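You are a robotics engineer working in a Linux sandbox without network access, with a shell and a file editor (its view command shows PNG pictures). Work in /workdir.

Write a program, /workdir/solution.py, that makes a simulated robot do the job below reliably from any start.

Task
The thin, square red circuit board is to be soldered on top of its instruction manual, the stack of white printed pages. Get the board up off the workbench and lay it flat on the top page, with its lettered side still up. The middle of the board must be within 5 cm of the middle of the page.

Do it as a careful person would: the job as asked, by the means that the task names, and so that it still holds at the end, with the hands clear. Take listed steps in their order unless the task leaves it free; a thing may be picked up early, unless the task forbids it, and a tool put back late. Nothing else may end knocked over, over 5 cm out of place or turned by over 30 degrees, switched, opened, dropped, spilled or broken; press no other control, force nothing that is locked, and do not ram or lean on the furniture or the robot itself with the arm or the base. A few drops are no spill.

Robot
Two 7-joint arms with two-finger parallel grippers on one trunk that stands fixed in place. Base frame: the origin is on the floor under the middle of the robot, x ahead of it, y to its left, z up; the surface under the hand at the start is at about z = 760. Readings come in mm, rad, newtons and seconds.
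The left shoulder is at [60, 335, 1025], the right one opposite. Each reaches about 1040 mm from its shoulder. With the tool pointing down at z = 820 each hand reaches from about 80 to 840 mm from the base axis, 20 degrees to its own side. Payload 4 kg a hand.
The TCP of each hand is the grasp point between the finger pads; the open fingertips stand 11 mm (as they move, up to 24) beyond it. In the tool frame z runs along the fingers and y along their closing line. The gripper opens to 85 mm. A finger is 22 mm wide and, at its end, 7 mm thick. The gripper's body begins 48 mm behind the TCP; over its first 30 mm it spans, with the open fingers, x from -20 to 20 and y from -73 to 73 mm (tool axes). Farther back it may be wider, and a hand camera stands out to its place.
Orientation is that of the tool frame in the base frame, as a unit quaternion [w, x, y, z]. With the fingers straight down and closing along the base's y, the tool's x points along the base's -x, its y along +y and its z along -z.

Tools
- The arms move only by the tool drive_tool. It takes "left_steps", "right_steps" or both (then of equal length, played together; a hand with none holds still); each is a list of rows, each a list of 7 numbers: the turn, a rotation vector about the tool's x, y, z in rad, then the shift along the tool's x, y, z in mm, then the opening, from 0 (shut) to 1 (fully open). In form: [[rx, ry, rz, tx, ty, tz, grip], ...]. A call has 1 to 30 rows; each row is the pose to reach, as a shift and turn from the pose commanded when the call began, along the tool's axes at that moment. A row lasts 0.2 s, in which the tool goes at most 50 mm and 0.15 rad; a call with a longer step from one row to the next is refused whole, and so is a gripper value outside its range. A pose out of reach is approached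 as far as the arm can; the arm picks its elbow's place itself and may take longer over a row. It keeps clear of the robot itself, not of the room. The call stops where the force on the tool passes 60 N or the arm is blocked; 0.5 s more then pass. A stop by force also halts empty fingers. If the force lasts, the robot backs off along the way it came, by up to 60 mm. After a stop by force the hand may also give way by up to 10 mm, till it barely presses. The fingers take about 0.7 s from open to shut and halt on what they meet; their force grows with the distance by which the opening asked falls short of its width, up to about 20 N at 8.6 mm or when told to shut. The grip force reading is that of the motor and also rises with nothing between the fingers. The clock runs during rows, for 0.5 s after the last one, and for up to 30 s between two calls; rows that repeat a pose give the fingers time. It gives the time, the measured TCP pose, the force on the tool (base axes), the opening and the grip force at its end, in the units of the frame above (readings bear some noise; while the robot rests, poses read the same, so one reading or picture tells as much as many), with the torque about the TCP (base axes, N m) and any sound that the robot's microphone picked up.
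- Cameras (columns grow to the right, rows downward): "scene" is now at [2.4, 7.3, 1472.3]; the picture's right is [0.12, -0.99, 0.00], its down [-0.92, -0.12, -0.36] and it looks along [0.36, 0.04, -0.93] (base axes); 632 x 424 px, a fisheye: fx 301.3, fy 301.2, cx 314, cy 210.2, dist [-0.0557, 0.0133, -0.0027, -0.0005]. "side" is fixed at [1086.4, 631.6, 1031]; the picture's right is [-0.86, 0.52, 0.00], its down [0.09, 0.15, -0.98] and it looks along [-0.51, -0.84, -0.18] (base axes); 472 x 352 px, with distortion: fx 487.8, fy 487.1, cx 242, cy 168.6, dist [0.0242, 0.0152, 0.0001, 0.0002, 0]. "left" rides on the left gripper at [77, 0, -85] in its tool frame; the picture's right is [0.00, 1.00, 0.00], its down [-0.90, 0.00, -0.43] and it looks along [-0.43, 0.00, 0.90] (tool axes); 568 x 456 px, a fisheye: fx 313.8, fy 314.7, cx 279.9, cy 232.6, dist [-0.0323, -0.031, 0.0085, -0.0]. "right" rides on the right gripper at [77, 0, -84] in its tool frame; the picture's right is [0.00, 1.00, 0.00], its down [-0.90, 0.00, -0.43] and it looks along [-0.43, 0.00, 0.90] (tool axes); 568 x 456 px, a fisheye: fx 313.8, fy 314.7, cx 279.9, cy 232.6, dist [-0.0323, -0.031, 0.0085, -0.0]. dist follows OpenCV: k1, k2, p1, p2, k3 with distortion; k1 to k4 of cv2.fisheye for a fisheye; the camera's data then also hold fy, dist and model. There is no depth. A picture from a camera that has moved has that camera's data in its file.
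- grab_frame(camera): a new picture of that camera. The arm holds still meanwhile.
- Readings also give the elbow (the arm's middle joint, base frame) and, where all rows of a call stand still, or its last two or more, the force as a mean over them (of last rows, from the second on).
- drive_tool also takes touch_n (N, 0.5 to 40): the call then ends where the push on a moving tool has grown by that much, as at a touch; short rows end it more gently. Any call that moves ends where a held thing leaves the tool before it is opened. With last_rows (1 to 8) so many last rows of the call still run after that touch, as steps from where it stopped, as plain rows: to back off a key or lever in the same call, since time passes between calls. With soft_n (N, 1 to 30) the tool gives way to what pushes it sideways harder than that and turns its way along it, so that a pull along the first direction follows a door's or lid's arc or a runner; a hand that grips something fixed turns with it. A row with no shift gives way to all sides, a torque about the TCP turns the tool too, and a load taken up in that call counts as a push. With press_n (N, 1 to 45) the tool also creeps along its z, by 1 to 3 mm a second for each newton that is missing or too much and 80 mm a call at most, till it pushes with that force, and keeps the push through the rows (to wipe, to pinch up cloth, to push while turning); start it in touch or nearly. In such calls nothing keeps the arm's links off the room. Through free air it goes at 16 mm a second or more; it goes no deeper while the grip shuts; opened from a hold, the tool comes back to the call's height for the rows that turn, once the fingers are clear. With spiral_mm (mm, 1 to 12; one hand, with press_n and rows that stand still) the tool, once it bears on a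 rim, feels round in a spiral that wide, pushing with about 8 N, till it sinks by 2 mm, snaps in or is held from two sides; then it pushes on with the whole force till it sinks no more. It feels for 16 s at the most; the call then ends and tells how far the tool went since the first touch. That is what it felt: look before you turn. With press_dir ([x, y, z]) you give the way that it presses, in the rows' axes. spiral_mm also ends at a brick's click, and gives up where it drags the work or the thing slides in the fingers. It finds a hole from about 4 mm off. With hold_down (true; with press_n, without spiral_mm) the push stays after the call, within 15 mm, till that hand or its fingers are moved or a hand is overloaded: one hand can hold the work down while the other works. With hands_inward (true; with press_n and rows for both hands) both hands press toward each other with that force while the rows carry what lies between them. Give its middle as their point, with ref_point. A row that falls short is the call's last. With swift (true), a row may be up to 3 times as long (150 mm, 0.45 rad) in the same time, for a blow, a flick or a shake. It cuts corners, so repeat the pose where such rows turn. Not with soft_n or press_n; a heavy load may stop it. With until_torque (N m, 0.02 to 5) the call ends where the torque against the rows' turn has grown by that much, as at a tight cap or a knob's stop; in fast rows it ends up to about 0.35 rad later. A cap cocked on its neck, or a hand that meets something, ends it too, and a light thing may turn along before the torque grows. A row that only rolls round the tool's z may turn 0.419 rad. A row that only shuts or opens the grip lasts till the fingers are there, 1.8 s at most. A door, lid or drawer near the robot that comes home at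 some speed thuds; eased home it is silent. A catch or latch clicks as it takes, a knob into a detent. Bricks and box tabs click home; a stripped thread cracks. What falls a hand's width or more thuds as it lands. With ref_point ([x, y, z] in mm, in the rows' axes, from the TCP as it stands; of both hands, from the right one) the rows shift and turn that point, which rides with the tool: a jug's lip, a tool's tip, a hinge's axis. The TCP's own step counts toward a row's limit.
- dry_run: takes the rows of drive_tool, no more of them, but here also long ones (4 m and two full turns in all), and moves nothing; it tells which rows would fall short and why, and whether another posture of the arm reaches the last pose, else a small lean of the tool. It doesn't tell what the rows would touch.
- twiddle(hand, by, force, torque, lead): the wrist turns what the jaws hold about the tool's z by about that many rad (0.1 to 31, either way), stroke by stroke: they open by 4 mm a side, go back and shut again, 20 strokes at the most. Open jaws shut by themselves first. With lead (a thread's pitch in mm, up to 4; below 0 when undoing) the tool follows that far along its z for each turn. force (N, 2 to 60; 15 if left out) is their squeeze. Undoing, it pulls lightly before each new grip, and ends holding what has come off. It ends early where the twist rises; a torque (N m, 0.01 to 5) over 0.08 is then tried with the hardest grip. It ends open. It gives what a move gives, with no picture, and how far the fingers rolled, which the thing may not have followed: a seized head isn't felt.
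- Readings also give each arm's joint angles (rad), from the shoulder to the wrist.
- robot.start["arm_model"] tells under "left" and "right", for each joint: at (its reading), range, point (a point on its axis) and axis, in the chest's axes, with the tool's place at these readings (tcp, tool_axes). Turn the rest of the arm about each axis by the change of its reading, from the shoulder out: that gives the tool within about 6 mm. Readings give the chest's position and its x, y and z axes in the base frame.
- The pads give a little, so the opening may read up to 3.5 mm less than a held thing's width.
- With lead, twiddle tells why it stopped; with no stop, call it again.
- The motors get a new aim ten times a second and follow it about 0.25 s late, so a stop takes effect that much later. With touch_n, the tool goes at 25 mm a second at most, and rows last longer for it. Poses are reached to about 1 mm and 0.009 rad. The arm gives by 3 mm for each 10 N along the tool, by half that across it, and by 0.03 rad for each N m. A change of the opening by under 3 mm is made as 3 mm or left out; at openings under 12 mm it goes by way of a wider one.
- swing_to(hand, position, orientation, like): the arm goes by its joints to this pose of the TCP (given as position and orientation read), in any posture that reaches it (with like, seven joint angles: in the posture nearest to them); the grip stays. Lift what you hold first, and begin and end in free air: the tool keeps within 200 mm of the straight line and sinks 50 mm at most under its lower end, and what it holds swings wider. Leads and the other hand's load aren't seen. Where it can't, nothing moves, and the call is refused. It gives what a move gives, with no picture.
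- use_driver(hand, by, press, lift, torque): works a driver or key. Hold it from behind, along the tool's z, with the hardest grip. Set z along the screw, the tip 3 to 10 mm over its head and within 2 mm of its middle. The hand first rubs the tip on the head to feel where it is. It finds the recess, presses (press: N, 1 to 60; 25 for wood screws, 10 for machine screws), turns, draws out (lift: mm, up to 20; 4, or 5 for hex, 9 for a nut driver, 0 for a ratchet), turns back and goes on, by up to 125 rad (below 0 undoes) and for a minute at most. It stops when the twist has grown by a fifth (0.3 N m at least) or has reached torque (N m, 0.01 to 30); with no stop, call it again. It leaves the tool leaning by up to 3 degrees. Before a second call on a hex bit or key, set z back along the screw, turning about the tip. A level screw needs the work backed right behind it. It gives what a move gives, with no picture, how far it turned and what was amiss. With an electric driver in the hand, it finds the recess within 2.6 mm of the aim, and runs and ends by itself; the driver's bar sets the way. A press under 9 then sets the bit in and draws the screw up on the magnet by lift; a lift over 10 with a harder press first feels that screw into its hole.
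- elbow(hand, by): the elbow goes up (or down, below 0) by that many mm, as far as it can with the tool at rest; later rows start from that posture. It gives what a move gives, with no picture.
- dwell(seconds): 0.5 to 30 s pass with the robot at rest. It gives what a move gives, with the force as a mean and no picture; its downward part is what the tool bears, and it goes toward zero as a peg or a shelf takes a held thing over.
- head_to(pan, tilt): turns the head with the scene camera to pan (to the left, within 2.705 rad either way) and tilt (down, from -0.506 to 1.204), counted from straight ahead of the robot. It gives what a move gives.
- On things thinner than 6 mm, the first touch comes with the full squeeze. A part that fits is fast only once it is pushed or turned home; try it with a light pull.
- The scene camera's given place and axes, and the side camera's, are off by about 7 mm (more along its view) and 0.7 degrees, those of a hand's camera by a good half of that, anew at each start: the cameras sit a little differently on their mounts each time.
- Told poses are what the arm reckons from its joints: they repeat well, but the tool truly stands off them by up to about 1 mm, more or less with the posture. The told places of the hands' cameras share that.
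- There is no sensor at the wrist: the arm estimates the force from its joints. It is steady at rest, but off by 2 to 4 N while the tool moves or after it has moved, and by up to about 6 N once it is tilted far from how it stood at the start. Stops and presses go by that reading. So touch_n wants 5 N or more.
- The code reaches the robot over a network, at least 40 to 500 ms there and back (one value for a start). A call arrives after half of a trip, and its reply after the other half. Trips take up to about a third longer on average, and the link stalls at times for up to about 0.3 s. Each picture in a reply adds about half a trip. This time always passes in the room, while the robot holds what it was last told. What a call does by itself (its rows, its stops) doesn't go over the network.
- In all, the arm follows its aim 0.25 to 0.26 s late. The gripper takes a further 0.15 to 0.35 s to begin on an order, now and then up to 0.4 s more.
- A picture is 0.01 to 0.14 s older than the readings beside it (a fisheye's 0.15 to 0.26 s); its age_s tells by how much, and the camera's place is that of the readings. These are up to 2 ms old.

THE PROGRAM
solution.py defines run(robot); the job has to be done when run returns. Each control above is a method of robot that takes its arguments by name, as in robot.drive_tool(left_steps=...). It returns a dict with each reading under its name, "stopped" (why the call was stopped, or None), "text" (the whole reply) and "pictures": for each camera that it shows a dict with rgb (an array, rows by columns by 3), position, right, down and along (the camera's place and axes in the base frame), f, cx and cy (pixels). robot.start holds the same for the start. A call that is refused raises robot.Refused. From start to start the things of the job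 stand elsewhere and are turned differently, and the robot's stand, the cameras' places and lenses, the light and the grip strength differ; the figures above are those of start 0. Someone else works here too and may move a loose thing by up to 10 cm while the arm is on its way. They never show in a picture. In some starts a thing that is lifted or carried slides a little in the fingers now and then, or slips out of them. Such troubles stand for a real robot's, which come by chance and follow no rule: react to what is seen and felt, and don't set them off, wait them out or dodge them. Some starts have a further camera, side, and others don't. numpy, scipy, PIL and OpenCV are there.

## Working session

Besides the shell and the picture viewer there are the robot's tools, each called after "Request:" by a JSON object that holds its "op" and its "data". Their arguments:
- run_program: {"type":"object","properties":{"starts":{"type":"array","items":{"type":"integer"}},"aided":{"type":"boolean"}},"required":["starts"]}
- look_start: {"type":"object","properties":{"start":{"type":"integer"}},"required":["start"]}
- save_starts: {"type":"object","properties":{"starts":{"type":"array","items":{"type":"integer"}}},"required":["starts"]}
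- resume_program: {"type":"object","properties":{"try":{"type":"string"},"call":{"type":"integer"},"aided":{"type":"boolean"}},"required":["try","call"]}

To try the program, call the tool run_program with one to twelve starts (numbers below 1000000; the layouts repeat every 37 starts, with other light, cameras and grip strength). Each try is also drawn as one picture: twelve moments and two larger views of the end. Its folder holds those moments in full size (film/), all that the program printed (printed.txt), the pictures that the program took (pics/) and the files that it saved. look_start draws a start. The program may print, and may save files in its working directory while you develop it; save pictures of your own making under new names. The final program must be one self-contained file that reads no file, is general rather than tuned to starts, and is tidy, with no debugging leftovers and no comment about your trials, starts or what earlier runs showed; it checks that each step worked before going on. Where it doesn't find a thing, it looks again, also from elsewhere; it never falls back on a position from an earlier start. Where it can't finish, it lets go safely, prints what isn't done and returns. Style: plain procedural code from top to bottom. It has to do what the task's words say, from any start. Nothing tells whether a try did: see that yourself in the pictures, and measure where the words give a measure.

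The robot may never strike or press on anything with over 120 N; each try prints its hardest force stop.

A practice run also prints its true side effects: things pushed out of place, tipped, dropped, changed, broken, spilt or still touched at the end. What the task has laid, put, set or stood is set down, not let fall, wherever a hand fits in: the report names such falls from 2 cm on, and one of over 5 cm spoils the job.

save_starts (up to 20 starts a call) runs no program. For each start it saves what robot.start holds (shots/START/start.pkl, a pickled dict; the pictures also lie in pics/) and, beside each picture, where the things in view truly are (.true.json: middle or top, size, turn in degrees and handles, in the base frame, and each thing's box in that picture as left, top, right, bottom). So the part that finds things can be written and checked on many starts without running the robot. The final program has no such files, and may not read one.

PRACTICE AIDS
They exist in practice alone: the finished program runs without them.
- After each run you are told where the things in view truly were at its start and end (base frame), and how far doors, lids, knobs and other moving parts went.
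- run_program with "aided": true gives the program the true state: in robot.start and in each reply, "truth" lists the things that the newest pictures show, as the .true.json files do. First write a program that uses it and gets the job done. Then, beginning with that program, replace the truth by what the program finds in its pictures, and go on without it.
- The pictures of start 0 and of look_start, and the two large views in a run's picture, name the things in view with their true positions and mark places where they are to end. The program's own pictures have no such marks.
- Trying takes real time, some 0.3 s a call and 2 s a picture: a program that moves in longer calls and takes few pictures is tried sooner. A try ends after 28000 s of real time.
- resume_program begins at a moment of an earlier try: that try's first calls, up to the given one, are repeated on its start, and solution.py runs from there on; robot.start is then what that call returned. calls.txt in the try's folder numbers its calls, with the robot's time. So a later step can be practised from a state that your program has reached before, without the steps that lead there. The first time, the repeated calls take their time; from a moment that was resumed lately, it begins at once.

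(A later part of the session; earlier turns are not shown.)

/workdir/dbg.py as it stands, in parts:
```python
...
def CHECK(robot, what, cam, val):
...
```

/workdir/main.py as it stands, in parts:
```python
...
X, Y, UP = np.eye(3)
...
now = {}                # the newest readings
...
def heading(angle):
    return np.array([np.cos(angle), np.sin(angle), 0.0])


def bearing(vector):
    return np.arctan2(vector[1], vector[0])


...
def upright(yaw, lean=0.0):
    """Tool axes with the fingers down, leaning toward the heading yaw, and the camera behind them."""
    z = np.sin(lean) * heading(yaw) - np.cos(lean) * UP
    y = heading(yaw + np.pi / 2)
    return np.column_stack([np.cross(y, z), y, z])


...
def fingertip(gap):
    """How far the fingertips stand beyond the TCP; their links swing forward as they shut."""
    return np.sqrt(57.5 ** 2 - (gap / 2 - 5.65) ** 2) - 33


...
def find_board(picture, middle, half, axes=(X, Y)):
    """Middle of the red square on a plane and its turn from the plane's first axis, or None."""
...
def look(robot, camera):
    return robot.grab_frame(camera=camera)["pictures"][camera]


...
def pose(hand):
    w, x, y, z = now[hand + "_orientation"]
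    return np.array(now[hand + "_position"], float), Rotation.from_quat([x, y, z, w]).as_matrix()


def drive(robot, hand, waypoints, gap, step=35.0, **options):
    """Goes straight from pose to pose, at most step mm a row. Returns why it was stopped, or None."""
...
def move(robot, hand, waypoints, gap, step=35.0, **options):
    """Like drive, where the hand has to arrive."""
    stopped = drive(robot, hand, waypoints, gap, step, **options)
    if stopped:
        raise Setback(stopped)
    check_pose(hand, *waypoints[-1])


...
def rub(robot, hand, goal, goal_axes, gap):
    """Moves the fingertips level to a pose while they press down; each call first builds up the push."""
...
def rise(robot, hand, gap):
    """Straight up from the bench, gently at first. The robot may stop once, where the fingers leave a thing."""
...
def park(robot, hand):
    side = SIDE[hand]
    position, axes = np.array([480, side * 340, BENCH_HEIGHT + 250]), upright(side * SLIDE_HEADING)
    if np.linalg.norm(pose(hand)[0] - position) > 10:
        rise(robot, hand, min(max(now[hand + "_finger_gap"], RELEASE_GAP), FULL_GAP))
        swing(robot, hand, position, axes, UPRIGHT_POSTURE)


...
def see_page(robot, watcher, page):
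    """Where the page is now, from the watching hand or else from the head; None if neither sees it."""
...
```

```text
truly, at the end (base frame, mm): heater board middle [726.0, -39.0, 766.0], turned 54.0 degrees; stack of printed pages middle [729.0, -39.0, 762.0], turned -8.0 degrees; piece of solder wire middle [705.0, -195.0, 760.0], turned -2.0 degrees; iron rest middle [740.0, -315.0, 793.0], turned -90.0 degrees; brass wool tip cleaner middle [685.0, -395.0, 781.0], turned -90.0 degrees; solder reel middle [771.0, -241.0, 774.0], turned -168.0 degrees; instruction page middle [725.0, -35.0, 765.0], its own corners [[572.0, -122.0, 765.0], [848.0, -161.0, 765.0], [879.0, 52.0, 765.0], [603.0, 92.0, 765.0]], 100% lying open; instruction page middle [732.0, -37.0, 765.0], its own corners [[579.0, -125.0, 765.0], [855.0, -163.0, 765.0], [885.0, 51.0, 765.0], [608.0, 89.0, 765.0]], 100% lying open; three-pin header middle [689.0, 125.0, 766.0], turned 31.0 degrees; two-pin header middle [714.0, 125.0, 766.0], turned -90.0 degrees; three-pin header middle [711.0, 147.0, 766.0], turned -6.0 degrees; black parts tray middle [700.0, 150.0, 768.0], turned -90.0 degrees; two-pin header middle [686.0, 173.0, 766.0], turned -43.0 degrees; two-pin header middle [711.0, 176.0, 766.0], turned -80.0 degrees; near clip jaw middle [916.0, 69.0, 855.0], turned to -0.0 degrees (shut 0.0, open 22.0); near crocodile clip middle [912.0, 73.0, 844.0], turned to -0.0 degrees (shut -70.0, open 70.0)
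truly, parts that move: tweezer leg turns from 0 (shut) to 4 (open) degrees: -0 at the start, -0 to -0 on the way, -0 at the end; multimeter dial turns from 0 (shut) to 135 (open) degrees: 0 at the start, 0 to 0 on the way, 0 at the end; near clip jaw turns from 0 (shut) to 22 (open) degrees: -0 at the start, -0 to -0 on the way, -0 at the end; near crocodile clip turns from -70 (shut) to 70 (open) degrees: -0 at the start, -0 to -0 on the way, -0 at the end; near arm link turns from -60 (shut) to 60 (open) degrees: -0 at the start, -0 to -0 on the way, -0 at the end
off by 3.178448306630648

start 12: the program ran to its end; ended at 303 s after 145 calls; force stops 0; side effects: none; picture: runs/009_start12/film.png
truly, at the start (base frame, mm): heater board middle [491.0, -181.0, 761.0], turned 128.0 degrees; stack of printed pages middle [795.0, 41.0, 762.0], turned -178.0 degrees; three-pin header middle [689.0, 225.0, 766.0], turned 31.0 degrees; two-pin header middle [686.0, 273.0, 766.0], turned -43.0 degrees; black parts tray middle [700.0, 250.0, 768.0], turned -90.0 degrees; two-pin header middle [714.0, 225.0, 766.0], turned -90.0 degrees; three-pin header middle [711.0, 247.0, 766.0], turned -6.0 degrees; two-pin header middle [711.0, 276.0, 766.0], turned -80.0 degrees; brass wool tip cleaner middle [685.0, -295.0, 781.0], turned -90.0 degrees; black test lead middle [680.0, 408.0, 766.0]; solder wick reel middle [683.0, -406.0, 764.0], turned -80.0 degrees; iron rest middle [740.0, -215.0, 793.0], turned -90.0 degrees; instruction page middle [792.0, 39.0, 765.0], its own corners [[927.0, 152.0, 765.0], [648.0, 141.0, 765.0], [657.0, -75.0, 765.0], [936.0, -64.0, 765.0]], 100% lying open; red test lead middle [699.0, 416.0, 768.0]; instruction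 page middle [799.0, 37.0, 765.0], its own corners [[935.0, 150.0, 765.0], [655.0, 141.0, 765.0], [663.0, -75.0, 765.0], [942.0, -66.0, 765.0]], 100% lying open; piece of solder wire middle [705.0, -95.0, 760.0], turned -2.0 degrees
truly, at the end (base frame, mm): heater board middle [792.0, 43.0, 766.0], turned 144.0 degrees; stack of printed pages middle [795.0, 41.0, 762.0], turned -178.0 degrees; piece of solder wire middle [705.0, -95.0, 760.0], turned -2.0 degrees; iron rest middle [740.0, -215.0, 793.0], turned -90.0 degrees; solder reel middle [771.0, -141.0, 774.0], turned -168.0 degrees; brass wool tip cleaner middle [685.0, -295.0, 781.0], turned -90.0 degrees; instruction page middle [793.0, 40.0, 765.0], its own corners [[929.0, 152.0, 765.0], [650.0, 143.0, 765.0], [657.0, -73.0, 765.0], [936.0, -64.0, 765.0]], 100% lying open; instruction page middle [800.0, 38.0, 765.0], its own corners [[936.0, 150.0, 765.0], [657.0, 142.0, 765.0], [663.0, -73.0, 765.0], [942.0, -66.0, 765.0]], 100% lying open; near clip jaw middle [916.0, 170.0, 855.0], turned to -0.0 degrees (shut 0.0, open 22.0); near crocodile clip middle [912.0, 173.0, 844.0], turned to -0.0 degrees (shut -70.0, open 70.0); two-pin header middle [714.0, 225.0, 766.0], turned -90.0 degrees; three-pin header middle [689.0, 225.0, 766.0], turned 31.0 degrees; three-pin header middle [711.0, 247.0, 766.0], turned -6.0 degrees; black parts tray middle [700.0, 250.0, 768.0], turned -90.0 degrees; solder wick reel middle [683.0, -406.0, 764.0], turned -80.0 degrees; near arm link middle [917.0, 185.0, 822.0], turned to -0.0 degrees (shut -60.0, open 60.0)
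truly, parts that move: tweezer leg turns from 0 (shut) to 4 (open) degrees: -0 at the start, -0 to -0 on the way, -0 at the end; hot plate switch slides from 0 (shut) to 12 (open) mm: 0 at the start, 0 to 0 on the way, 0 at the end; near clip jaw turns from 0 (shut) to 22 (open) degrees: -0 at the start, -0 to -0 on the way, -0 at the end; near crocodile clip turns from -70 (shut) to 70 (open) degrees: -0 at the start, -0 to -0 on the way, -0 at the end; near arm link turns from -60 (shut) to 60 (open) degrees: -0 at the start, -0 to -0 on the way, -0 at the end; magnifier arm turns from -50 (shut) to 50 (open) degrees: -0 at the start, -0 to -0 on the way, -0 at the end; cross bar turns from -90 (shut) to 90 (open) degrees: 0 at the start, 0 to 0 on the way, 0 at the end
Setback: stopped in row 20 (right hand): the held thing left the tool; the commanded pose is now the measured one
Setback: stopped in row 14 (right hand): the held thing left the tool; the commanded pose is now the measured one
off by 5.921324292957736

start 13: the program ran to its end; ended at 102 s after 56 calls; force stops 0; side effects: none; picture: runs/009_start13/film.png
truly, at the start (base frame, mm): heater board middle [503.0, 139.0, 761.0], turned -28.0 degrees; stack of printed pages middle [740.0, 9.0, 762.0], turned 172.0 degrees; tweezer leg middle [548.0, 432.0, 765.0], turned to -0.0 degrees (shut 0.0, open 4.0); tweezers middle [552.0, 442.0, 765.0], turned -90.0 degrees; piece of solder wire middle [755.0, -145.0, 760.0], turned -2.0 degrees; brass wool tip cleaner middle [735.0, -345.0, 781.0], turned -90.0 degrees; iron rest middle [790.0, -265.0, 793.0], turned -90.0 degrees; instruction page middle [737.0, 7.0, 765.0], its own corners [[891.0, 95.0, 765.0], [614.0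, 134.0, 765.0], [584.0, -80.0, 765.0], [861.0, -119.0, 765.0]], 100% lying open; instruction page middle [744.0, 5.0, 765.0], its own corners [[897.0, 91.0, 765.0], [621.0, 132.0, 765.0], [590.0, -82.0, 765.0], [866.0, -122.0, 765.0]], 100% lying open; black test lead middle [730.0, 358.0, 766.0]; red test lead middle [749.0, 366.0, 768.0]; solder reel middle [821.0, -191.0, 774.0], turned -168.0 degrees; solder wick reel middle [733.0, -456.0, 764.0], turned -80.0 degrees; black parts tray middle [750.0, 200.0, 768.0], turned -90.0 degrees; three-pin header middle [761.0, 197.0, 766.0], turned -6.0 degrees
truly, at the end (base frame, mm): heater board middle [739.0, 7.0, 766.0], turned -53.0 degrees; stack of printed pages middle [740.0, 9.0, 762.0], turned 172.0 degrees; black parts tray middle [750.0, 200.0, 768.0], turned -90.0 degrees; three-pin header middle [761.0, 197.0, 766.0], turned -6.0 degrees; black test lead middle [730.0, 358.0, 766.0]; instruction page middle [738.0, 7.0, 765.0], its own corners [[891.0, 94.0, 765.0], [615.0, 133.0, 765.0], [585.0, -81.0, 765.0], [862.0, -120.0, 765.0]], 100% lying open; instruction page middle [744.0, 4.0, 765.0], its own corners [[898.0, 91.0, 765.0], [622.0, 131.0, 765.0], [591.0, -82.0, 765.0], [867.0, -123.0, 765.0]], 100% lying open; red test lead middle [749.0, 366.0, 768.0]; tweezers middle [552.0, 442.0, 765.0], turned -90.0 degrees; tweezer leg middle [548.0, 432.0, 765.0], turned to -0.0 degrees (shut 0.0, open 4.0); piece of solder wire middle [755.0, -145.0, 760.0], turned -2.0 degrees; black test probe middle [865.0, 300.0, 766.0], turned 180.0 degrees; red test probe middle [865.0, 335.0, 766.0], turned 180.0 degrees; solder reel middle [821.0, -191.0, 774.0], turned -168.0 degrees; iron rest middle [790.0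, -265.0, 793.0], turned -90.0 degrees; near crocodile clip middle [962.0, 123.0, 844.0], turned to -0.0 degrees (shut -70.0, open 70.0)
truly, parts that move: tweezer leg turns from 0 (shut) to 4 (open) degrees: -0 at the start, -0 to -0 on the way, -0 at the end; hot plate switch slides from 0 (shut) to 12 (open) mm: 0 at the start, 0 to 0 on the way, 0 at the end; multimeter dial turns from 0 (shut) to 135 (open) degrees: 0 at the start, 0 to 0 on the way, 0 at the end; near crocodile clip turns from -70 (shut) to 70 (open) degrees: -0 at the start, -0 to -0 on the way, -0 at the end; near arm link turns from -60 (shut) to 60 (open) degrees: -0 at the start, -0 to -0 on the way, -0 at the end; cross bar turns from -90 (shut) to 90 (open) degrees: 0 at the start, 0 to 0 on the way, 0 at the end
off by 1.5321399885357159

start 14: the program ran to its end; ended at 91 s after 56 calls; force stops 0; side effects: none; picture: runs/009_start14/film.png
truly, at the start (base frame, mm): heater board middle [537.0, 202.0, 761.0], turned -92.0 degrees; stack of printed pages middle [722.0, -10.0, 762.0], turned -1.0 degrees; piece of solder wire middle [705.0, -145.0, 760.0], turned -2.0 degrees; tweezer leg middle [498.0, 432.0, 765.0], turned to -0.0 degrees (shut 0.0, open 4.0); tweezers middle [502.0, 442.0, 765.0], turned -90.0 degrees; instruction page middle [718.0, -6.0, 765.0], its own corners [[577.0, -112.0, 765.0], [856.0, -117.0, 765.0], [860.0, 99.0, 765.0], [580.0, 104.0, 765.0]], 100% lying open; instruction page middle [725.0, -8.0, 765.0], its own corners [[584.0, -115.0, 765.0], [863.0, -117.0, 765.0], [865.0, 98.0, 765.0], [586.0, 101.0, 765.0]], 100% lying open; iron rest middle [740.0, -265.0, 793.0], turned -90.0 degrees; brass wool tip cleaner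 middle [685.0, -345.0, 781.0], turned -90.0 degrees; solder reel middle [771.0, -191.0, 774.0], turned -168.0 degrees; black test lead middle [680.0, 358.0, 766.0]; three-pin header middle [689.0, 175.0, 766.0], turned 31.0 degrees; red test lead middle [699.0, 366.0, 768.0]; black parts tray middle [700.0, 200.0, 768.0], turned -90.0 degrees; three-pin header middle [711.0, 197.0, 766.0], turned -6.0 degrees; solder wick reel middle [683.0, -456.0, 764.0], turned -80.0 degrees
truly, at the end (base frame, mm): heater board middle [720.0, -13.0, 766.0], turned -55.0 degrees; stack of printed pages middle [722.0, -10.0, 762.0], turned -1.0 degrees; black parts tray middle [700.0, 200.0, 768.0], turned -90.0 degrees; three-pin header middle [711.0, 197.0, 766.0], turned -6.0 degrees; black test lead middle [680.0, 358.0, 766.0]; instruction page middle [718.0, -7.0, 765.0], its own corners [[577.0, -112.0, 765.0], [856.0, -117.0, 765.0], [860.0, 99.0, 765.0], [581.0, 104.0, 765.0]], 100% lying open; instruction page middle [725.0, -8.0, 765.0], its own corners [[584.0, -115.0, 765.0], [863.0, -118.0, 765.0], [866.0, 98.0, 765.0], [586.0, 101.0, 765.0]], 100% lying open; red test lead middle [699.0, 366.0, 768.0]; piece of solder wire middle [705.0, -145.0, 760.0], turned -2.0 degrees; black test probe middle [815.0, 300.0, 766.0], turned 180.0 degrees; tweezers middle [502.0, 442.0, 765.0], turned -90.0 degrees; tweezer leg middle [498.0, 432.0, 765.0], turned to -0.0 degrees (shut 0.0, open 4.0); red test probe middle [815.0, 335.0, 766.0], turned 180.0 degrees; solder reel middle [771.0, -191.0, 774.0], turned -168.0 degrees; iron rest middle [740.0, -265.0, 793.0], turned -90.0 degrees; near crocodile clip middle [912.0, 123.0, 844.0], turned to -0.0 degrees (shut -70.0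, open 70.0)
truly, parts that move: tweezer leg turns from 0 (shut) to 4 (open) degrees: -0 at the start, -0 to -0 on the way, -0 at the end; multimeter dial turns from 0 (shut) to 135 (open) degrees: 0 at the start, 0 to 0 on the way, 0 at the end; hot plate switch slides from 0 (shut) to 12 (open) mm: 0 at the start, 0 to 0 on the way, 0 at the end; near clip jaw turns from 0 (shut) to 22 (open) degrees: -0 at the start, -0 to -0 on the way, -0 at the end; near crocodile clip turns from -70 (shut) to 70 (open) degrees: -0 at the start, -0 to -0 on the way, -0 at the end; near arm link turns from -60 (shut) to 60 (open) degrees: -0 at the start, -0 to -0 on the way, -0 at the end; cross bar turns from -90 (shut) to 90 (open) degrees: 0 at the start, 0 to 0 on the way, 0 at the end
off by 2.4900405241455386

start 15: the program ran to its end; ended at 98 s after 57 calls; force stops 0; side effects: none; picture: runs/009_start15/film.png
truly, at the start (base frame, mm): heater board middle [515.0, -78.0, 761.0], turned 152.0 degrees; stack of printed pages middle [778.0, 19.0, 762.0], turned 4.0 degrees; piece of solder wire middle [755.0, -145.0, 760.0], turned -2.0 degrees; brass wool tip cleaner middle [735.0, -345.0, 781.0], turned -90.0 degrees; iron rest middle [790.0, -265.0, 793.0], turned -90.0 degrees; solder reel middle [821.0, -191.0, 774.0], turned -168.0 degrees; instruction page middle [774.0, 22.0, 765.0], its own corners [[642.0, -95.0, 765.0], [921.0, -76.0, 765.0], [906.0, 139.0, 765.0], [627.0, 121.0, 765.0]], 100% lying open; solder wick reel middle [733.0, -456.0, 764.0], turned -80.0 degrees; instruction page middle [781.0, 21.0, 765.0], its own corners [[649.0, -97.0, 765.0], [928.0, -76.0, 765.0], [912.0, 139.0, 765.0], [633.0, 119.0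, 765.0]], 100% lying open; three-pin header middle [739.0, 175.0, 766.0], turned 31.0 degrees; two-pin header middle [736.0, 223.0, 766.0], turned -43.0 degrees; black parts tray middle [750.0, 200.0, 768.0], turned -90.0 degrees; tweezer leg middle [548.0, 432.0, 765.0], turned to -0.0 degrees (shut 0.0, open 4.0); tweezers middle [552.0, 442.0, 765.0], turned -90.0 degrees; two-pin header middle [764.0, 175.0, 766.0], turned -90.0 degrees; three-pin header middle [761.0, 197.0, 766.0], turned -6.0 degrees
truly, at the end (base frame, mm): heater board middle [776.0, 19.0, 766.0], turned 144.0 degrees; stack of printed pages middle [778.0, 19.0, 762.0], turned 4.0 degrees; piece of solder wire middle [755.0, -145.0, 760.0], turned -2.0 degrees; iron rest middle [790.0, -265.0, 793.0], turned -90.0 degrees; brass wool tip cleaner middle [735.0, -345.0, 781.0], turned -90.0 degrees; solder reel middle [821.0, -191.0, 774.0], turned -168.0 degrees; instruction page middle [775.0, 24.0, 765.0], its own corners [[641.0, -91.0, 765.0], [920.0, -77.0, 765.0], [909.0, 139.0, 765.0], [630.0, 124.0, 765.0]], 100% lying open; instruction page middle [782.0, 23.0, 765.0], its own corners [[648.0, -92.0, 765.0], [927.0, -77.0, 765.0], [915.0, 138.0, 765.0], [636.0, 123.0, 765.0]], 100% lying open; three-pin header middle [739.0, 175.0, 766.0], turned 31.0 degrees; two-pin header middle [764.0, 175.0, 766.0], turned -90.0 degrees; three-pin header middle [761.0, 197.0, 766.0], turned -6.0 degrees; black parts tray middle [750.0, 200.0, 768.0], turned -90.0 degrees; two-pin header middle [736.0, 223.0, 766.0], turned -43.0 degrees; two-pin header middle [761.0, 226.0, 766.0], turned -80.0 degrees; near clip jaw middle [966.0, 119.0, 855.0], turned to -0.0 degrees (shut 0.0, open 22.0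); near crocodile clip middle [962.0, 123.0, 844.0], turned to -0.0 degrees (shut -70.0, open 70.0)
truly, parts that move: tweezer leg turns from 0 (shut) to 4 (open) degrees: -0 at the start, -0 to -0 on the way, -0 at the end; hot plate switch slides from 0 (shut) to 12 (open) mm: 0 at the start, 0 to 0 on the way, 0 at the end; near clip jaw turns from 0 (shut) to 22 (open) degrees: -0 at the start, -0 to -0 on the way, -0 at the end; near crocodile clip turns from -70 (shut) to 70 (open) degrees: -0 at the start, -0 to -0 on the way, -0 at the end; near arm link turns from -60 (shut) to 60 (open) degrees: -0 at the start, -0 to -0 on the way, -0 at the end
off by 2.4301399993461894

start 17: the program ran to its end; ended at 119 s after 57 calls; force stops 0; side effects: none; picture: runs/009_start17/film.png
truly, at the start (base frame, mm): heater board middle [571.0, -15.0, 761.0], turned 172.0 degrees; stack of printed pages middle [845.0, -10.0, 762.0], turned -178.0 degrees; three-pin header middle [739.0, 175.0, 766.0], turned 31.0 degrees; black parts tray middle [750.0, 200.0, 768.0], turned -90.0 degrees; three-pin header middle [761.0, 197.0, 766.0], turned -6.0 degrees; piece of solder wire middle [755.0, -145.0, 760.0], turned -2.0 degrees; brass wool tip cleaner middle [735.0, -345.0, 781.0], turned -90.0 degrees; tweezer leg middle [548.0, 432.0, 765.0], turned to -0.0 degrees (shut 0.0, open 4.0); tweezers middle [552.0, 442.0, 765.0], turned -90.0 degrees; iron rest middle [790.0, -265.0, 793.0], turned -90.0 degrees; black test lead middle [730.0, 358.0, 766.0]; red test lead middle [749.0, 366.0, 768.0]; solder wick reel middle [733.0, -456.0, 764.0], turned -80.0 degrees; solder reel middle [821.0, -191.0, 774.0], turned -168.0 degrees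; instruction page middle [842.0, -11.0, 765.0], its own corners [[977.0, 102.0, 765.0], [698.0, 91.0, 765.0], [707.0, -125.0, 765.0], [986.0, -114.0, 765.0]], 100% lying open; black test probe middle [865.0, 300.0, 766.0], turned 180.0 degrees
truly, at the end (base frame, mm): heater board middle [849.0, -7.0, 766.0], turned 145.0 degrees; stack of printed pages middle [845.0, -10.0, 762.0], turned -178.0 degrees; piece of solder wire middle [755.0, -145.0, 760.0], turned -2.0 degrees; iron rest middle [790.0, -265.0, 793.0], turned -90.0 degrees; solder reel middle [821.0, -191.0, 774.0], turned -168.0 degrees; brass wool tip cleaner middle [735.0, -345.0, 781.0], turned -90.0 degrees; instruction page middle [843.0, -11.0, 765.0], its own corners [[979.0, 102.0, 765.0], [700.0, 91.0, 765.0], [708.0, -124.0, 765.0], [987.0, -113.0, 765.0]], 100% lying open; instruction page middle [850.0, -12.0, 765.0], its own corners [[986.0, 100.0, 765.0], [707.0, 91.0, 765.0], [714.0, -125.0, 765.0], [993.0, -116.0, 765.0]], 100% lying open; near crocodile clip middle [962.0, 123.0, 844.0], turned to -0.0 degrees (shut -70.0, open 70.0); solder wick reel middle [733.0, -456.0, 764.0], turned -80.0 degrees; two-pin header middle [764.0, 175.0, 766.0], turned -90.0 degrees; three-pin header middle [739.0, 175.0, 766.0], turned 31.0 degrees; three-pin header middle [761.0, 197.0, 766.0], turned -6.0 degrees; black parts tray middle [750.0, 200.0, 768.0], turned -90.0 degrees; near arm link middle [967.0, 135.0, 822.0], turned to -0.0 degrees (shut -60.0, open 60.0); two-pin header middle [736.0, 223.0, 766.0], turned -43.0 degrees
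truly, parts that move: tweezer leg turns from 0 (shut) to 4 (open) degrees: -0 at the start, -0 to -0 on the way, -0 at the end; hot plate switch slides from 0 (shut) to 12 (open) mm: 0 at the start, 0 to 0 on the way, 0 at the end; hot plate dial turns from 0 (shut) to 240 (open) degrees: 0 at the start, 0 to 0 on the way, 0 at the end; magnifier arm turns from -50 (shut) to 50 (open) degrees: -0 at the start, -0 to -0 on the way, -0 at the end; cross bar turns from -90 (shut) to 90 (open) degrees: 0 at the start, 0 to 0 on the way, 0 at the end; near crocodile clip turns from -70 (shut) to 70 (open) degrees: -0 at the start, -0 to -0 on the way, -0 at the end; near arm link turns from -60 (shut) to 60 (open) degrees: -0 at the start, -0 to -0 on the way, -0 at the end
off by 3.4451775693656947
```

```bash
cd /workdir && grep -v "# board right\|# edge" runs/009_start12/log.txt | grep -n -B6 -A8 "Setback" | cut -c1-220; echo; grep -h "watch\|drive l" runs/009_start10/log.txt | cut -c1-330 | head -3; for s in 2 6 7 8 9 11 12 13 14 15 17; do echo $s $(grep -o "inhand': array([^)]*)" runs/009_start$s/log.txt | sed "s/inhand': array(//;s/)//" | tr -d ' '); done; grep -h "short" runs/009_*/log.txt | cut -c1-50,150-400
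```

```text
25-33 drive r 4 {} t 64.2 [317.7, -451.6, 762.5] F [-1.1, 2.0, -0.2] g 35.7 0.1 q [-1.5, 1.5, -0.2, 1.8, -0.7, 1.4, -1.6] ez 1070  
26-34 drive r 11 {'touch_n': 7} t 67.2 [348.5, -407.5, 762.1] F [-1.5, 1.4, -0.6] g 35.7 0.1 q [-1.4, 1.5, -0.2, 1.9, -0.8, 1.2, -1.6] ez 1058  
27-35 drive r 1 {} t 68.8 [348.4, -407.7, 762.1] F [-1.5, 1.5, -0.8] g 1.5 26.0 q [-1.4, 1.5, -0.2, 1.9, -0.8, 1.2, -1.6] ez 1059  
28-36 drive r 12 {} t 72.1 [370.0, -405.2, 818.4] F [-0.7, 1.8, -1.7] g 1.5 25.8 q [-1.3, 1.0, -0.2, 2.2, -1.0, 0.9, -1.7] ez 1254  
29-   # lifted scene None {'inhand': array([-30.9,   0.2,  37.5])} ([415.0, -395.0, 803.0], 145.0, 25, [781.0, 825.0])
30-38 drive r 21 {} t 77.2 [546.9, -89.7, 818.5] F [-1.7, 0.9, 0.0] g 0.0 26.4 q [-0.5, 1.1, -0.7, 2.0, -1.7, 0.5, -1.6] ez 1201 stopped in row 20 (right hand): the held thing left the tool; the commanded 
31:>>> Setback: stopped in row 20 (right hand): the held thing left the tool; the commanded pose is now the measured one
32-   # setback scene None {} ([591.0, -74.0, 761.0], 159.0, 0, [760.0, 762.0])
33-40 swing l 0 {} t 80.7 [480.1, 340.2, 1010.5] F [2.0, 0.5, 0.6] g 85.2 0.0 q [-0.6, 0.4, -0.8, 1.6, 0.3, 1.3, 2.3] ez 1413  
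34-41 drive r 4 {} t 82.3 [547.1, -90.3, 833.8] F [-0.8, 2.0, -0.4] g 26.1 0.1 q [-0.5, 1.1, -0.7, 2.0, -1.7, 0.5, -1.6] ez 1214  
35-42 drive r 3 {} t 83.7 [547.2, -88.8, 920.3] F [-0.7, 1.1, 0.6] g 26.1 0.0 q [-0.6, 0.9, -0.8, 2.0, -1.5, 0.5, -2.0] ez 1295  
36-43 swing r 0 {} t 96.8 [480.1, -339.9, 1010.2] F [0.8, 1.2, -0.6] g 26.1 0.0 q [-0.6, 0.4, -0.8, 1.6, 0.3, 1.3, 2.3] ez 1413  
37-46 drive r 10 {} t 100.8 [620.2, -60.9, 920.4] F [-0.7, -0.9, 0.3] g 50.1 0.0 q [0.2, 0.9, -0.6, 0.9, 0.5, 1.4, 1.8] ez 1280  
38-48 drive r 5 {} t 103.6 [607.1, -71.6, 795.1] F [-0.3, -0.3, 0.6] g 50.1 0.0 q [0.2, 1.0, -0.6, 1.2, 0.6, 1.1, 2.0] ez 1244  
39-49 drive r 14 {'touch_n': 6} t 106.4 [607.4, -72.3, 782.3] F [-0.4, 0.3, 1.7] g 50.1 0.5 q [0.2, 1.0, -0.6, 1.2, 0.6, 1.1, 2.0] ez 1237 stopped in row 10 (right hand): the force on the tool changed by as much as 
--
66-82 drive r 4 {} t 174.6 [317.5, -447.2, 761.7] F [-0.6, 1.5, 1.5] g 35.7 0.1 q [-1.5, 1.5, -0.2, 1.8, -0.7, 1.4, -1.6] ez 1068  
67-83 drive r 11 {'touch_n': 7} t 177.5 [347.9, -405.2, 760.5] F [-0.8, 0.9, 0.0] g 35.7 0.0 q [-1.4, 1.5, -0.2, 1.9, -0.8, 1.2, -1.5] ez 1058  
68-84 drive r 1 {} t 179.3 [348.1, -405.6, 760.7] F [-1.0, 0.9, 1.2] g 1.5 25.8 q [-1.4, 1.5, -0.2, 1.9, -0.8, 1.2, -1.5] ez 1057  
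69-85 drive r 12 {} t 182.5 [369.7, -402.7, 818.5] F [-1.3, 0.7, -0.9] g 1.5 26.1 q [-1.3, 1.0, -0.2, 2.2, -1.0, 0.9, -1.7] ez 1256  
70-   # lifted scene None {'inhand': array([-25.1,   0.2,  39.6])} ([411.0, -388.0, 802.0], 144.0, 25, [780.0, 824.0])
71-87 drive r 21 {} t 186.4 [502.5, -198.8, 817.9] F [0.8, 0.2, 0.8] g 0.0 26.9 q [-0.8, 1.1, -0.6, 2.1, -1.3, 0.7, -1.7] ez 1223 stopped in row 14 (right hand): the held thing left the tool; the commanded 
72:>>> Setback: stopped in row 14 (right hand): the held thing left the tool; the commanded pose is now the measured one
73-   # setback scene None {} ([521.0, -184.0, 761.0], 144.0, 0, [760.0, 762.0])
74-89 swing l 0 {} t 190.7 [480.7, 339.0, 1010.0] F [1.2, 1.4, 0.7] g 85.2 0.1 q [-0.6, 0.4, -0.8, 1.6, 0.3, 1.3, 2.2] ez 1410  
75-90 drive r 4 {} t 192.2 [502.0, -198.5, 833.1] F [0.1, 0.9, -1.6] g 26.1 0.2 q [-0.8, 1.0, -0.6, 2.1, -1.3, 0.7, -1.8] ez 1238  
76-91 drive r 3 {} t 193.6 [502.7, -198.1, 920.0] F [-1.3, 1.8, 0.3] g 26.1 0.1 q [-0.8, 0.8, -0.6, 2.1, -1.2, 0.8, -2.0] ez 1322  
77-92 swing r 0 {} t 207.0 [479.6, -339.8, 1009.4] F [-0.6, 0.5, 0.5] g 26.1 0.1 q [-0.6, 0.4, -0.8, 1.6, 0.3, 1.3, 2.3] ez 1414  
78-95 drive r 6 {} t 210.3 [549.7, -173.2, 921.6] F [0.9, -0.3, -0.5] g 50.1 0.1 q [-0.1, 0.7, -0.7, 1.4, 0.4, 1.2, 1.9] ez 1350  
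79-97 drive r 5 {} t 212.8 [537.8, -184.8, 795.7] F [-0.2, 1.1, -0.6] g 50.1 0.2 q [-0.1, 0.8, -0.6, 1.6, 0.6, 0.9, 1.8] ez 1310  
80-98 drive r 14 {'touch_n': 6} t 215.4 [538.8, -185.2, 782.3] F [-0.8, 0.0, 1.6] g 50.1 0.1 q [-0.0, 0.9, -0.6, 1.6, 0.6, 0.8, 1.8] ez 1303 stopped in row 9 (right hand): the force on the tool changed by as much as  

35 drive l 13 {} t 63.1 [753.7, 32.9, 1038.3] F [1.6, -1.1, 1.0] g 85.1 0.2 q [0.3, 1.1, -1.1, 0.3, 1.0, 1.6, 3.1] ez 1228  ['left hand out of reach, approached as far as the arm can: row 13 (row 13: joint 7 at its end (1 is at the shoulder); short by 27.0 mm and 0.07 rad)']
45 drive l 13 {} t 83.7 [754.0, 32.7, 1037.9] F [0.5, 1.7, -0.8] g 85.1 0.1 q [0.3, 1.1, -1.1, 0.3, 1.0, 1.6, 3.1] ez 1227  ['left hand out of reach, approached as far as the arm can: row 13 (row 13: joint 7 at its end (1 is at the shoulder); short by 27.0 mm and 0.07 rad)']
55 drive l 13 {} t 104.3 [753.9, 32.9, 1038.9] F [-0.3, 0.9, 0.5] g 85.1 0.2 q [0.2, 1.1, -1.1, 0.3, 1.0, 1.6, 3.1] ez 1227  ['left hand out of reach, approached as far as the arm can: row 13 (row 13: joint 7 at its end (1 is at the shoulder); short by 27.0 mm and 0.07 rad)']
2 [-28.4,-0.3,38.] [-27.8,1.5,38.6] [-28.2,1.1,37.8] [-28.2,-0.2,37.9] [-28.2,-0.2,37.9] [-28.1,-0.2,38.2]
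6 [-28.9,-0.8,41.8] [-29.4,-0.2,41.] [-28.4,-0.3,40.7] [-27.4,-0.6,46.4] [-27.4,0.3,46.] [-27.5,0.2,46.1]
7 [-31.6,-0.5,36.3] [-31.3,-0.2,36.3] [-30.4,-0.,36.] [-29.6,-0.7,40.7] [-28.8,-0.5,40.1] [-29.8,-0.7,40.6]
8 [-29.1,-0.4,39.2] [-29.4,0.4,39.8] [-29.7,0.8,39.] [-29.1,0.7,39.2] [-29.1,0.7,39.2] [-29.7,-0.3,39.3]
9 [-28.2,0.,38.] [-28.9,0.2,37.8] [-27.9,0.4,37.5] [-29.,0.4,38.] [-29.,0.4,38.] [-28.9,0.6,38.2]
11 [-27.2,0.,38.5] [-26.9,-0.2,38.3] [-25.9,-0.3,38.] [-26.3,-1.6,38.4] [-26.3,-1.6,38.4] [-27.,-1.2,38.7]
12 [-30.9,0.2,37.5] [-25.1,0.2,39.6] [-30.9,-0.2,38.2] [-29.6,-0.2,38.5] [-29.6,-0.2,38.5] [-29.8,0.3,38.7] [-29.,0.9,37.7] [-30.,1.2,38.5]
13 [-28.6,-0.1,39.9] [-28.5,0.8,39.7] [-28.5,0.8,39.7] [-27.4,0.6,39.7] [-27.4,-0.3,39.3] [-28.1,0.2,40.1]
14 [-27.,-0.4,39.] [-27.4,-0.,39.7] [-27.4,-0.,39.7] [-25.7,-0.1,42.9] [-25.7,-0.1,42.9] [-26.6,0.1,42.7]
15 [-30.3,0.5,38.9] [-31.,0.8,38.2] [-30.6,0.3,39.5] [-29.9,0.5,39.3] [-30.5,0.1,38.5] [-30.3,0.5,38.5]
17 [-28.1,-0.6,38.4] [-27.7,-1.6,42.1] [-27.7,-1.6,42.1] [-28.5,-1.3,42.2] [-28.5,-1.3,42.2] [-27.9,-1.3,43.1]
35 drive l 13 {} t 63.1 [753.7, 32.9, 1038.3] F [1 approached as far as the arm can: row 13 (row 13: joint 7 at its end (1 is at the shoulder); short by 27.0 mm and 0.07 rad)']
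45 drive l 13 {} t 83.7 [754.0, 32.7, 1037.9] F [0 approached as far as the arm can: row 13 (row 13: joint 7 at its end (1 is at the shoulder); short by 27.0 mm and 0.07 rad)']
55 drive l 13 {} t 104.3 [753.9, 32.9, 1038.9] F [, approached as far as the arm can: row 13 (row 13: joint 7 at its end (1 is at the shoulder); short by 27.0 mm and 0.07 rad)']
54 drive r 4 {} t 116.0 [777.3, -64.4, 908.8] F [1h, approached as far as the arm can: row 4 (row 4: joint 7 at its end (1 is at the shoulder); short by 11.0 mm and 0.0 rad)']
```

```bash
cd /workdir && sed -n 3,48p runs/009_start2/log.txt | cut -c1-200 | grep -v edge
```

```text
6 drive r 8 {} t 8.7 [477.8, -98.3, 922.4] F [0.9, -0.6, 0.0] g 50.4 0.0 q [0.1, 0.6, -0.7, 1.6, 0.4, 1.1, 1.7] ez 1370  
   # board right err [ 1.8 -2.   0.6] -0.3 true [460.0, -101.0, 761.0] 97.0 0 {'fill': 0.7, 'size': 99.12, 'page': 0.84}
8 drive r 9 {} t 11.7 [470.1, -94.3, 794.8] F [0.2, -0.1, 1.2] g 50.4 0.0 q [0.1, 0.9, -0.7, 1.7, 0.7, 0.9, 2.1] ez 1304  
9 drive r 14 {'touch_n': 6} t 14.3 [470.5, -94.7, 782.4] F [0.4, -0.3, 1.6] g 50.4 0.1 q [0.1, 0.9, -0.7, 1.7, 0.7, 0.8, 2.1] ez 1301 stopped in row 10 (right hand): the force on the tool changed by a
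   # board right err [ 4.5 -0.2  0.6] -0.5 true [460.0, -101.0, 761.0] 97.0 0 {'fill': 0.6, 'size': 101.25}
11 drive r 13 {'press_n': 10} t 18.3 [428.3, -96.0, 782.5] F [1.4, -1.4, 9.2] g 48.3 3.4 q [0.1, 0.8, -0.7, 1.9, 0.7, 0.7, 1.9] ez 1320  
12 drive r 29 {'press_n': 10} t 24.8 [429.3, -394.2, 782.3] F [-0.1, 2.4, 9.5] g 48.0 1.2 q [-0.6, 0.7, -0.6, 2.1, 0.7, 0.6, 2.1] ez 1354  
13 drive r 8 {'press_n': 10} t 27.0 [428.5, -404.9, 782.8] F [1.0, 2.6, 9.8] g 48.0 1.3 q [-0.6, 0.7, -0.6, 2.1, 0.7, 0.6, 2.1] ez 1353  
14 drive r 4 {} t 28.0 [426.9, -405.9, 788.4] F [0.5, 0.0, 0.4] g 50.4 0.0 q [-0.6, 0.7, -0.6, 2.1, 0.7, 0.6, 2.1] ez 1355 stopped in row 3 (right hand): the held thing left the tool; the commanded  
15 drive r 4 {} t 29.5 [427.7, -404.9, 919.6] F [0.8, 0.3, 0.7] g 50.1 0.0 q [-0.8, 0.4, -0.8, 1.9, 0.4, 1.0, 2.3] ez 1406  
16 drive r 1 {} t 30.3 [429.8, -404.5, 921.9] F [-0.2, 0.0, 0.2] g 50.1 0.0 q [-0.8, 0.4, -0.8, 1.9, 0.4, 1.0, 2.3] ez 1406  
   # board right err [ 2.1 -3.6  0.3] 0.5 true [418.0, -403.0, 761.0] 56.0 0 {'fill': 0.7, 'size': 99.56}
18 drive r 5 {} t 32.5 [432.6, -406.8, 793.7] F [0.3, 0.3, 0.6] g 50.1 0.1 q [-0.6, 0.7, -0.6, 2.0, 0.7, 0.6, 2.1] ez 1354  
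19 drive r 14 {'touch_n': 6} t 35.0 [432.7, -406.6, 782.3] F [1.2, -0.4, 1.0] g 50.4 0.0 q [-0.6, 0.7, -0.6, 2.1, 0.7, 0.6, 2.1] ez 1350 stopped in row 9 (right hand): the force on the tool changed by
   # board right err [ 4.4 -3.4  0.3] 0.3 true [467.0, -462.0, 761.0] 65.0 0 {'fill': 0.43, 'size': 100.61}
21 drive r 4 {} t 36.8 [432.1, -407.2, 797.4] F [1.8, -0.6, 0.5] g 50.1 0.1 q [-0.6, 0.7, -0.6, 2.0, 0.7, 0.6, 2.1] ez 1358  
22 drive r 4 {} t 38.2 [431.9, -405.7, 919.9] F [1.0, 0.0, -0.3] g 50.1 0.0 q [-0.8, 0.5, -0.9, 1.9, 0.4, 1.0, 2.3] ez 1404  
23 drive r 3 {} t 39.5 [483.7, -466.0, 920.2] F [0.2, 0.8, 0.4] g 50.1 0.0 q [-0.8, 0.6, -0.8, 1.7, 0.5, 1.1, 2.4] ez 1378  
   # board right err [ 2.4 -3.5  0.3] -0.0 true [467.0, -462.0, 761.0] 65.0 0 {'fill': 0.7, 'size': 99.53}
25 drive r 5 {} t 41.8 [481.9, -462.4, 794.8] F [0.6, -0.1, 0.8] g 50.1 0.2 q [-0.7, 0.8, -0.7, 1.8, 0.7, 0.8, 2.4] ez 1326  
26 drive r 14 {'touch_n': 6} t 44.3 [481.4, -464.2, 782.3] F [0.2, -0.9, 2.0] g 50.1 0.3 q [-0.7, 0.8, -0.7, 1.8, 0.7, 0.7, 2.4] ez 1320 stopped in row 9 (right hand): the force on the tool changed by
   # board right err [ 3.7 -3.   0.3] -0.3 true [468.0, -462.0, 761.0] 65.0 0 {'fill': 0.57, 'size': 101.53}
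28 drive r 14 {'press_n': 10} t 48.0 [432.0, -464.7, 782.1] F [2.6, 0.4, 8.7] g 50.4 1.2 q [-0.8, 0.7, -0.6, 2.0, 0.7, 0.6, 2.3] ez 1342  
29 drive r 14 {'press_n': 10} t 52.0 [427.1, -405.9, 781.9] F [1.3, -0.7, 7.1] g 50.7 0.7 q [-0.6, 0.7, -0.6, 2.1, 0.7, 0.6, 2.1] ez 1351  
30 drive r 4 {} t 53.4 [425.9, -406.0, 793.7] F [0.1, 0.5, 0.1] g 50.1 0.1 q [-0.6, 0.7, -0.6, 2.1, 0.7, 0.6, 2.1] ez 1356  
31 drive r 4 {} t 54.9 [426.2, -406.4, 919.9] F [1.4, -1.1, -0.1] g 50.1 0.1 q [-0.8, 0.4, -0.8, 1.9, 0.4, 1.0, 2.3] ez 1407  
32 drive r 1 {} t 55.7 [428.8, -404.8, 921.4] F [1.0, -0.5, 0.3] g 50.1 0.0 q [-0.8, 0.4, -0.8, 1.9, 0.4, 1.0, 2.3] ez 1406  
   # board right err [ 2.3 -3.4  0.2] 0.4 true [415.0, -404.0, 761.0] 56.0 0 {'fill': 0.7, 'size': 99.75}
34 drive r 5 {} t 57.9 [429.7, -405.9, 794.0] F [1.8, 0.4, 1.0] g 50.1 0.0 q [-0.7, 0.7, -0.6, 2.1, 0.7, 0.6, 2.1] ez 1355  
35 drive r 14 {'touch_n': 6} t 60.4 [429.7, -406.0, 782.6] F [1.1, 0.2, 1.3] g 50.1 0.1 q [-0.6, 0.7, -0.6, 2.1, 0.7, 0.6, 2.1] ez 1349 stopped in row 9 (right hand): the force on the tool changed by 
   # board right err [ 3.7 -3.4  0.2] 0.2 true [415.0, -404.0, 761.0] 56.0 0 {'fill': 0.6, 'size': 101.72}
37 drive r 11 {'press_n': 10} t 64.0 [408.9, -407.5, 781.9] F [3.1, -0.3, 11.6] g 50.7 3.4 q [-0.6, 0.7, -0.6, 2.1, 0.7, 0.5, 2.0] ez 1359  
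38 drive r 4 {} t 65.0 [406.1, -406.9, 788.7] F [-0.1, 0.2, 0.1] g 50.4 0.1 q [-0.7, 0.6, -0.6, 2.1, 0.7, 0.6, 2.1] ez 1362 stopped in row 3 (right hand): the held thing left the tool; the commanded  
39 drive r 4 {} t 66.5 [408.5, -407.3, 920.3] F [1.2, -0.6, 0.7] g 50.4 0.1 q [-0.9, 0.4, -0.9, 2.0, 0.4, 0.9, 2.3] ez 1413  
40 drive r 1 {} t 67.3 [406.2, -407.2, 921.2] F [1.1, -0.2, 0.1] g 50.4 0.1 q [-0.9, 0.4, -0.9, 2.0, 0.4, 0.9, 2.3] ez 1413  
   # board right err [ 2.4 -2.8  0.5] -0.2 true [396.0, -404.0, 761.0] 55.0 0 {'fill': 0.69, 'size': 99.65}
42 drive r 5 {} t 69.5 [410.1, -406.6, 794.3] F [0.9, 0.5, 1.1] g 50.4 0.1 q [-0.7, 0.6, -0.6, 2.1, 0.7, 0.6, 2.1] ez 1362  
43 drive r 14 {'touch_n': 6} t 72.0 [411.3, -407.5, 782.5] F [1.5, -0.1, 1.4] g 50.4 0.3 q [-0.6, 0.7, -0.6, 2.1, 0.7, 0.6, 2.1] ez 1356 stopped in row 9 (right hand): the force on the tool changed by
   # board right err [ 3.7 -3.6  0.5] -0.5 true [396.0, -403.0, 761.0] 55.0 0 {'fill': 0.61, 'size': 101.39}
45 drive r 7 {'press_n': 10} t 74.8 [406.7, -407.6, 782.3] F [1.3, -0.4, 8.1] g 50.4 0.5 q [-0.6, 0.7, -0.6, 2.1, 0.7, 0.5, 2.0] ez 1359  
46 drive r 4 {} t 76.2 [405.5, -407.1, 793.8] F [0.1, 0.2, 0.5] g 49.5 0.1 q [-0.7, 0.6, -0.6, 2.1, 0.7, 0.6, 2.1] ez 1365  
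```

```bash
cd /workdir && tail -3 runs/009_start6/calls.txt && cat > exp1.py <<'E'
def _run(robot):
    now.update(robot.start)
    hand='right'
    park(robot,hand)
    page=see_page(robot,'left',np.array([745,-60,765.]))
    b=find_board(look(robot,'left'),page,300)[0]+1.6*UP
    yaw=bearing(b-[60,-335,0]); axes=upright(yaw,np.radians(30))
    tip=b-20*heading(yaw)
    p=tip-fingertip(0)*axes[:,2]+5.5*UP
    move(robot,hand,[(p+150*UP,axes),(p+12*UP,axes)],0)
    drive(robot,hand,[(p-15*UP,axes)],0,step=2,touch_n=6)
    CHECK(robot,'peek','scene',None)
    for k in range(4):
        rub(robot,hand,pose(hand)[0]-25*X,axes,0)
        see_page(robot,'left',page)
        CHECK(robot,'peek','scene',None)
    rise(robot,hand,0)
E
cat main.py dbg.py exp1.py > solution.py
```

```text
63 114.5 s drive_tool
64 114.7 s grab_frame
65 115.0 s grab_frame
```

Request:
{"op": "resume_program", "data": {"try": "009_start6", "call": 65, "aided": true}}

```text
start 6: the program crashed; ended at 137 s after 7 calls; force stops 1, the hardest at 60 N; side effects: paper stack was pushed out of place; page under was pushed out of place; page top was pushed out of place; heater board is still touched; page under is still touched; page top is still touched; picture: runs/010_start6/film.png
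truly, at the start (base frame, mm): heater board middle [493.0, -123.0, 761.0], turned -89.0 degrees; stack of printed pages middle [745.0, -60.0, 762.0], turned -178.0 degrees; three-pin header middle [639.0, 125.0, 766.0], turned 31.0 degrees; black parts tray middle [650.0, 150.0, 768.0], turned -90.0 degrees; three-pin header middle [661.0, 147.0, 766.0], turned -6.0 degrees; black test lead middle [630.0, 308.0, 766.0]; red test lead middle [649.0, 316.0, 768.0]; black test probe middle [765.0, 250.0, 766.0], turned 180.0 degrees; tweezers middle [452.0, 392.0, 765.0], turned -90.0 degrees; brass wool tip cleaner middle [635.0, -395.0, 781.0], turned -90.0 degrees; red test probe middle [765.0, 285.0, 766.0], turned 180.0 degrees; tweezer leg middle [448.0, 382.0, 765.0], turned to -0.0 degrees (shut 0.0, open 4.0); instruction page middle [742.0, -61.0, 765.0], its own corners [[877.0, 52.0, 765.0], [598.0, 41.0, 765.0], [607.0, -175.0, 765.0], [886.0, -164.0, 765.0]], 100% lying open; instruction page middle [749.0, -63.0, 765.0], its own corners [[885.0, 50.0, 765.0], [605.0, 40.0, 765.0], [613.0, -175.0, 765.0], [892.0, -166.0, 765.0]], 100% lying open; near crocodile clip middle [862.0, 73.0, 844.0], turned to -0.0 degrees (shut -70.0, open 70.0); piece of solder wire middle [655.0, -195.0, 760.0], turned -2.0 degrees
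truly, at the end (base frame, mm): heater board middle [772.0, -51.0, 776.0], turned -128.0 degrees; stack of printed pages middle [750.0, -58.0, 773.0], turned -177.0 degrees; instruction page middle [766.0, -59.0, 790.0], its own corners [[914.0, 35.0, 785.0], [636.0, 59.0, 783.0], [621.0, -152.0, 824.0], [893.0, -180.0, 774.0]], 99% lying open; instruction page middle [771.0, -61.0, 787.0], its own corners [[918.0, 31.0, 772.0], [643.0, 60.0, 778.0], [625.0, -151.0, 821.0], [896.0, -183.0, 774.0]], 99% lying open; piece of solder wire middle [655.0, -195.0, 760.0], turned -2.0 degrees; solder reel middle [721.0, -241.0, 774.0], turned -168.0 degrees; near crocodile clip middle [862.0, 73.0, 844.0], turned to -0.0 degrees (shut -70.0, open 70.0); near arm link middle [867.0, 85.0, 822.0], turned to -0.0 degrees (shut -60.0, open 60.0); two-pin header middle [664.0, 125.0, 766.0], turned -90.0 degrees; three-pin header middle [639.0, 125.0, 766.0], turned 31.0 degrees; plywood end plate middle [954.0, -64.0, 767.0], turned 180.0 degrees; three-pin header middle [661.0, 147.0, 766.0], turned -6.0 degrees; black parts tray middle [650.0, 150.0, 768.0], turned -90.0 degrees; small plywood washer plate middle [919.0, 65.0, 762.0], turned -150.0 degrees; iron rest middle [690.0, -315.0, 793.0], turned -90.0 degrees; two-pin header middle [661.0, 176.0, 766.0], turned -80.0 degrees
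truly, parts that move: tweezer leg turns from 0 (shut) to 4 (open) degrees: -0 at the start, -0 to -0 on the way, -0 at the end; near crocodile clip turns from -70 (shut) to 70 (open) degrees: -0 at the start, -0 to -0 on the way, -0 at the end; multimeter dial turns from 0 (shut) to 135 (open) degrees: 0 at the start, 0 to 0 on the way, 0 at the end; near arm link turns from -60 (shut) to 60 (open) degrees: -0 at the start, -0 to -0 on the way, -0 at the end; magnifier arm turns from -50 (shut) to 50 (open) degrees: -0 at the start, -0 to -0 on the way, -0 at the end; cross bar turns from -90 (shut) to 90 (open) degrees: 0 at the start, 0 to 0 on the way, 0 at the end
Traceback (most recent call last):
  File "solution.py", line 604, in run
    _run(Spy(robot))
    ~~~~^^^^^^^^^^^^
  File "solution.py", line 618, in _run
    rub(robot,hand,pose(hand)[0]-25*X,axes,0)
    ~~~^^^^^^^^^^^^^^^^^^^^^^^^^^^^^^^^^^^^^^
  File "solution.py", line 291, in rub
    raise Setback(stopped)
<run_path>.Setback: stopped in row 3 (right hand): the force on the tool passed its limit at 60 N (the readings are from after the stop); the commanded pose is now the measured one
```

```bash
cd /workdir && cut -c1-260 runs/010_start6/log.txt; ls runs/010_start6/pics runs/010_start6/film
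```

```text
1 swing r 0 {} t 127.2 [480.4, -340.1, 1010.4] F [3.2, -0.4, 0.1] g 26.0 0.1 q [-0.6, 0.4, -0.8, 1.6, 0.3, 1.3, 2.3] ez 1413  
   # page left err [ 8.2 -7.8  3. ] true [745.0, -60.0, 762.0] -178.0 [[744.0, -62.0], [750.0, -63.0]] {'page': 0.95}
4 drive r 15 {} t 131.7 [718.5, -76.6, 805.7] F [0.8, -1.0, -0.6] g 0.0 31.3 q [0.1, 1.0, -0.6, 1.4, 1.1, 0.5, 2.3] ez 1266  
5 drive r 14 {'touch_n': 6} t 134.4 [719.4, -77.4, 793.1] F [1.7, 0.7, 1.4] g 0.0 28.8 q [0.1, 1.0, -0.5, 1.4, 1.1, 0.4, 2.3] ez 1261 stopped in row 10 (right hand): the force on the tool changed by as much as 
   # peek scene None {'fill': 0.69, 'size': 98.57} ([744.0, -58.0, 766.0], -122.0, 0, [765.0, 767.0])
7 drive r 11 {'press_n': 10} t 136.8 [726.6, -73.6, 817.9] F [3.5, 2.9, 15.4] g 0.0 31.4 q [0.1, 1.0, -0.6, 1.4, 1.1, 0.5, 2.3] ez 1269 stopped in row 3 (right hand): the force on the tool passed its limit at 60 
runs/010_start6/film:
00_0s.png
01_13s.png
02_24s.png
03_38s.png
04_49s.png
05_63s.png
06_69s.png
07_84s.png
08_98s.png
09_111s.png
10_134s.png
11_137s.png

runs/010_start6/pics:
083_left.json
083_left.png
086_left.json
086_left.png
087_left.json
087_left.png
091_scene.json
091_scene.png
```

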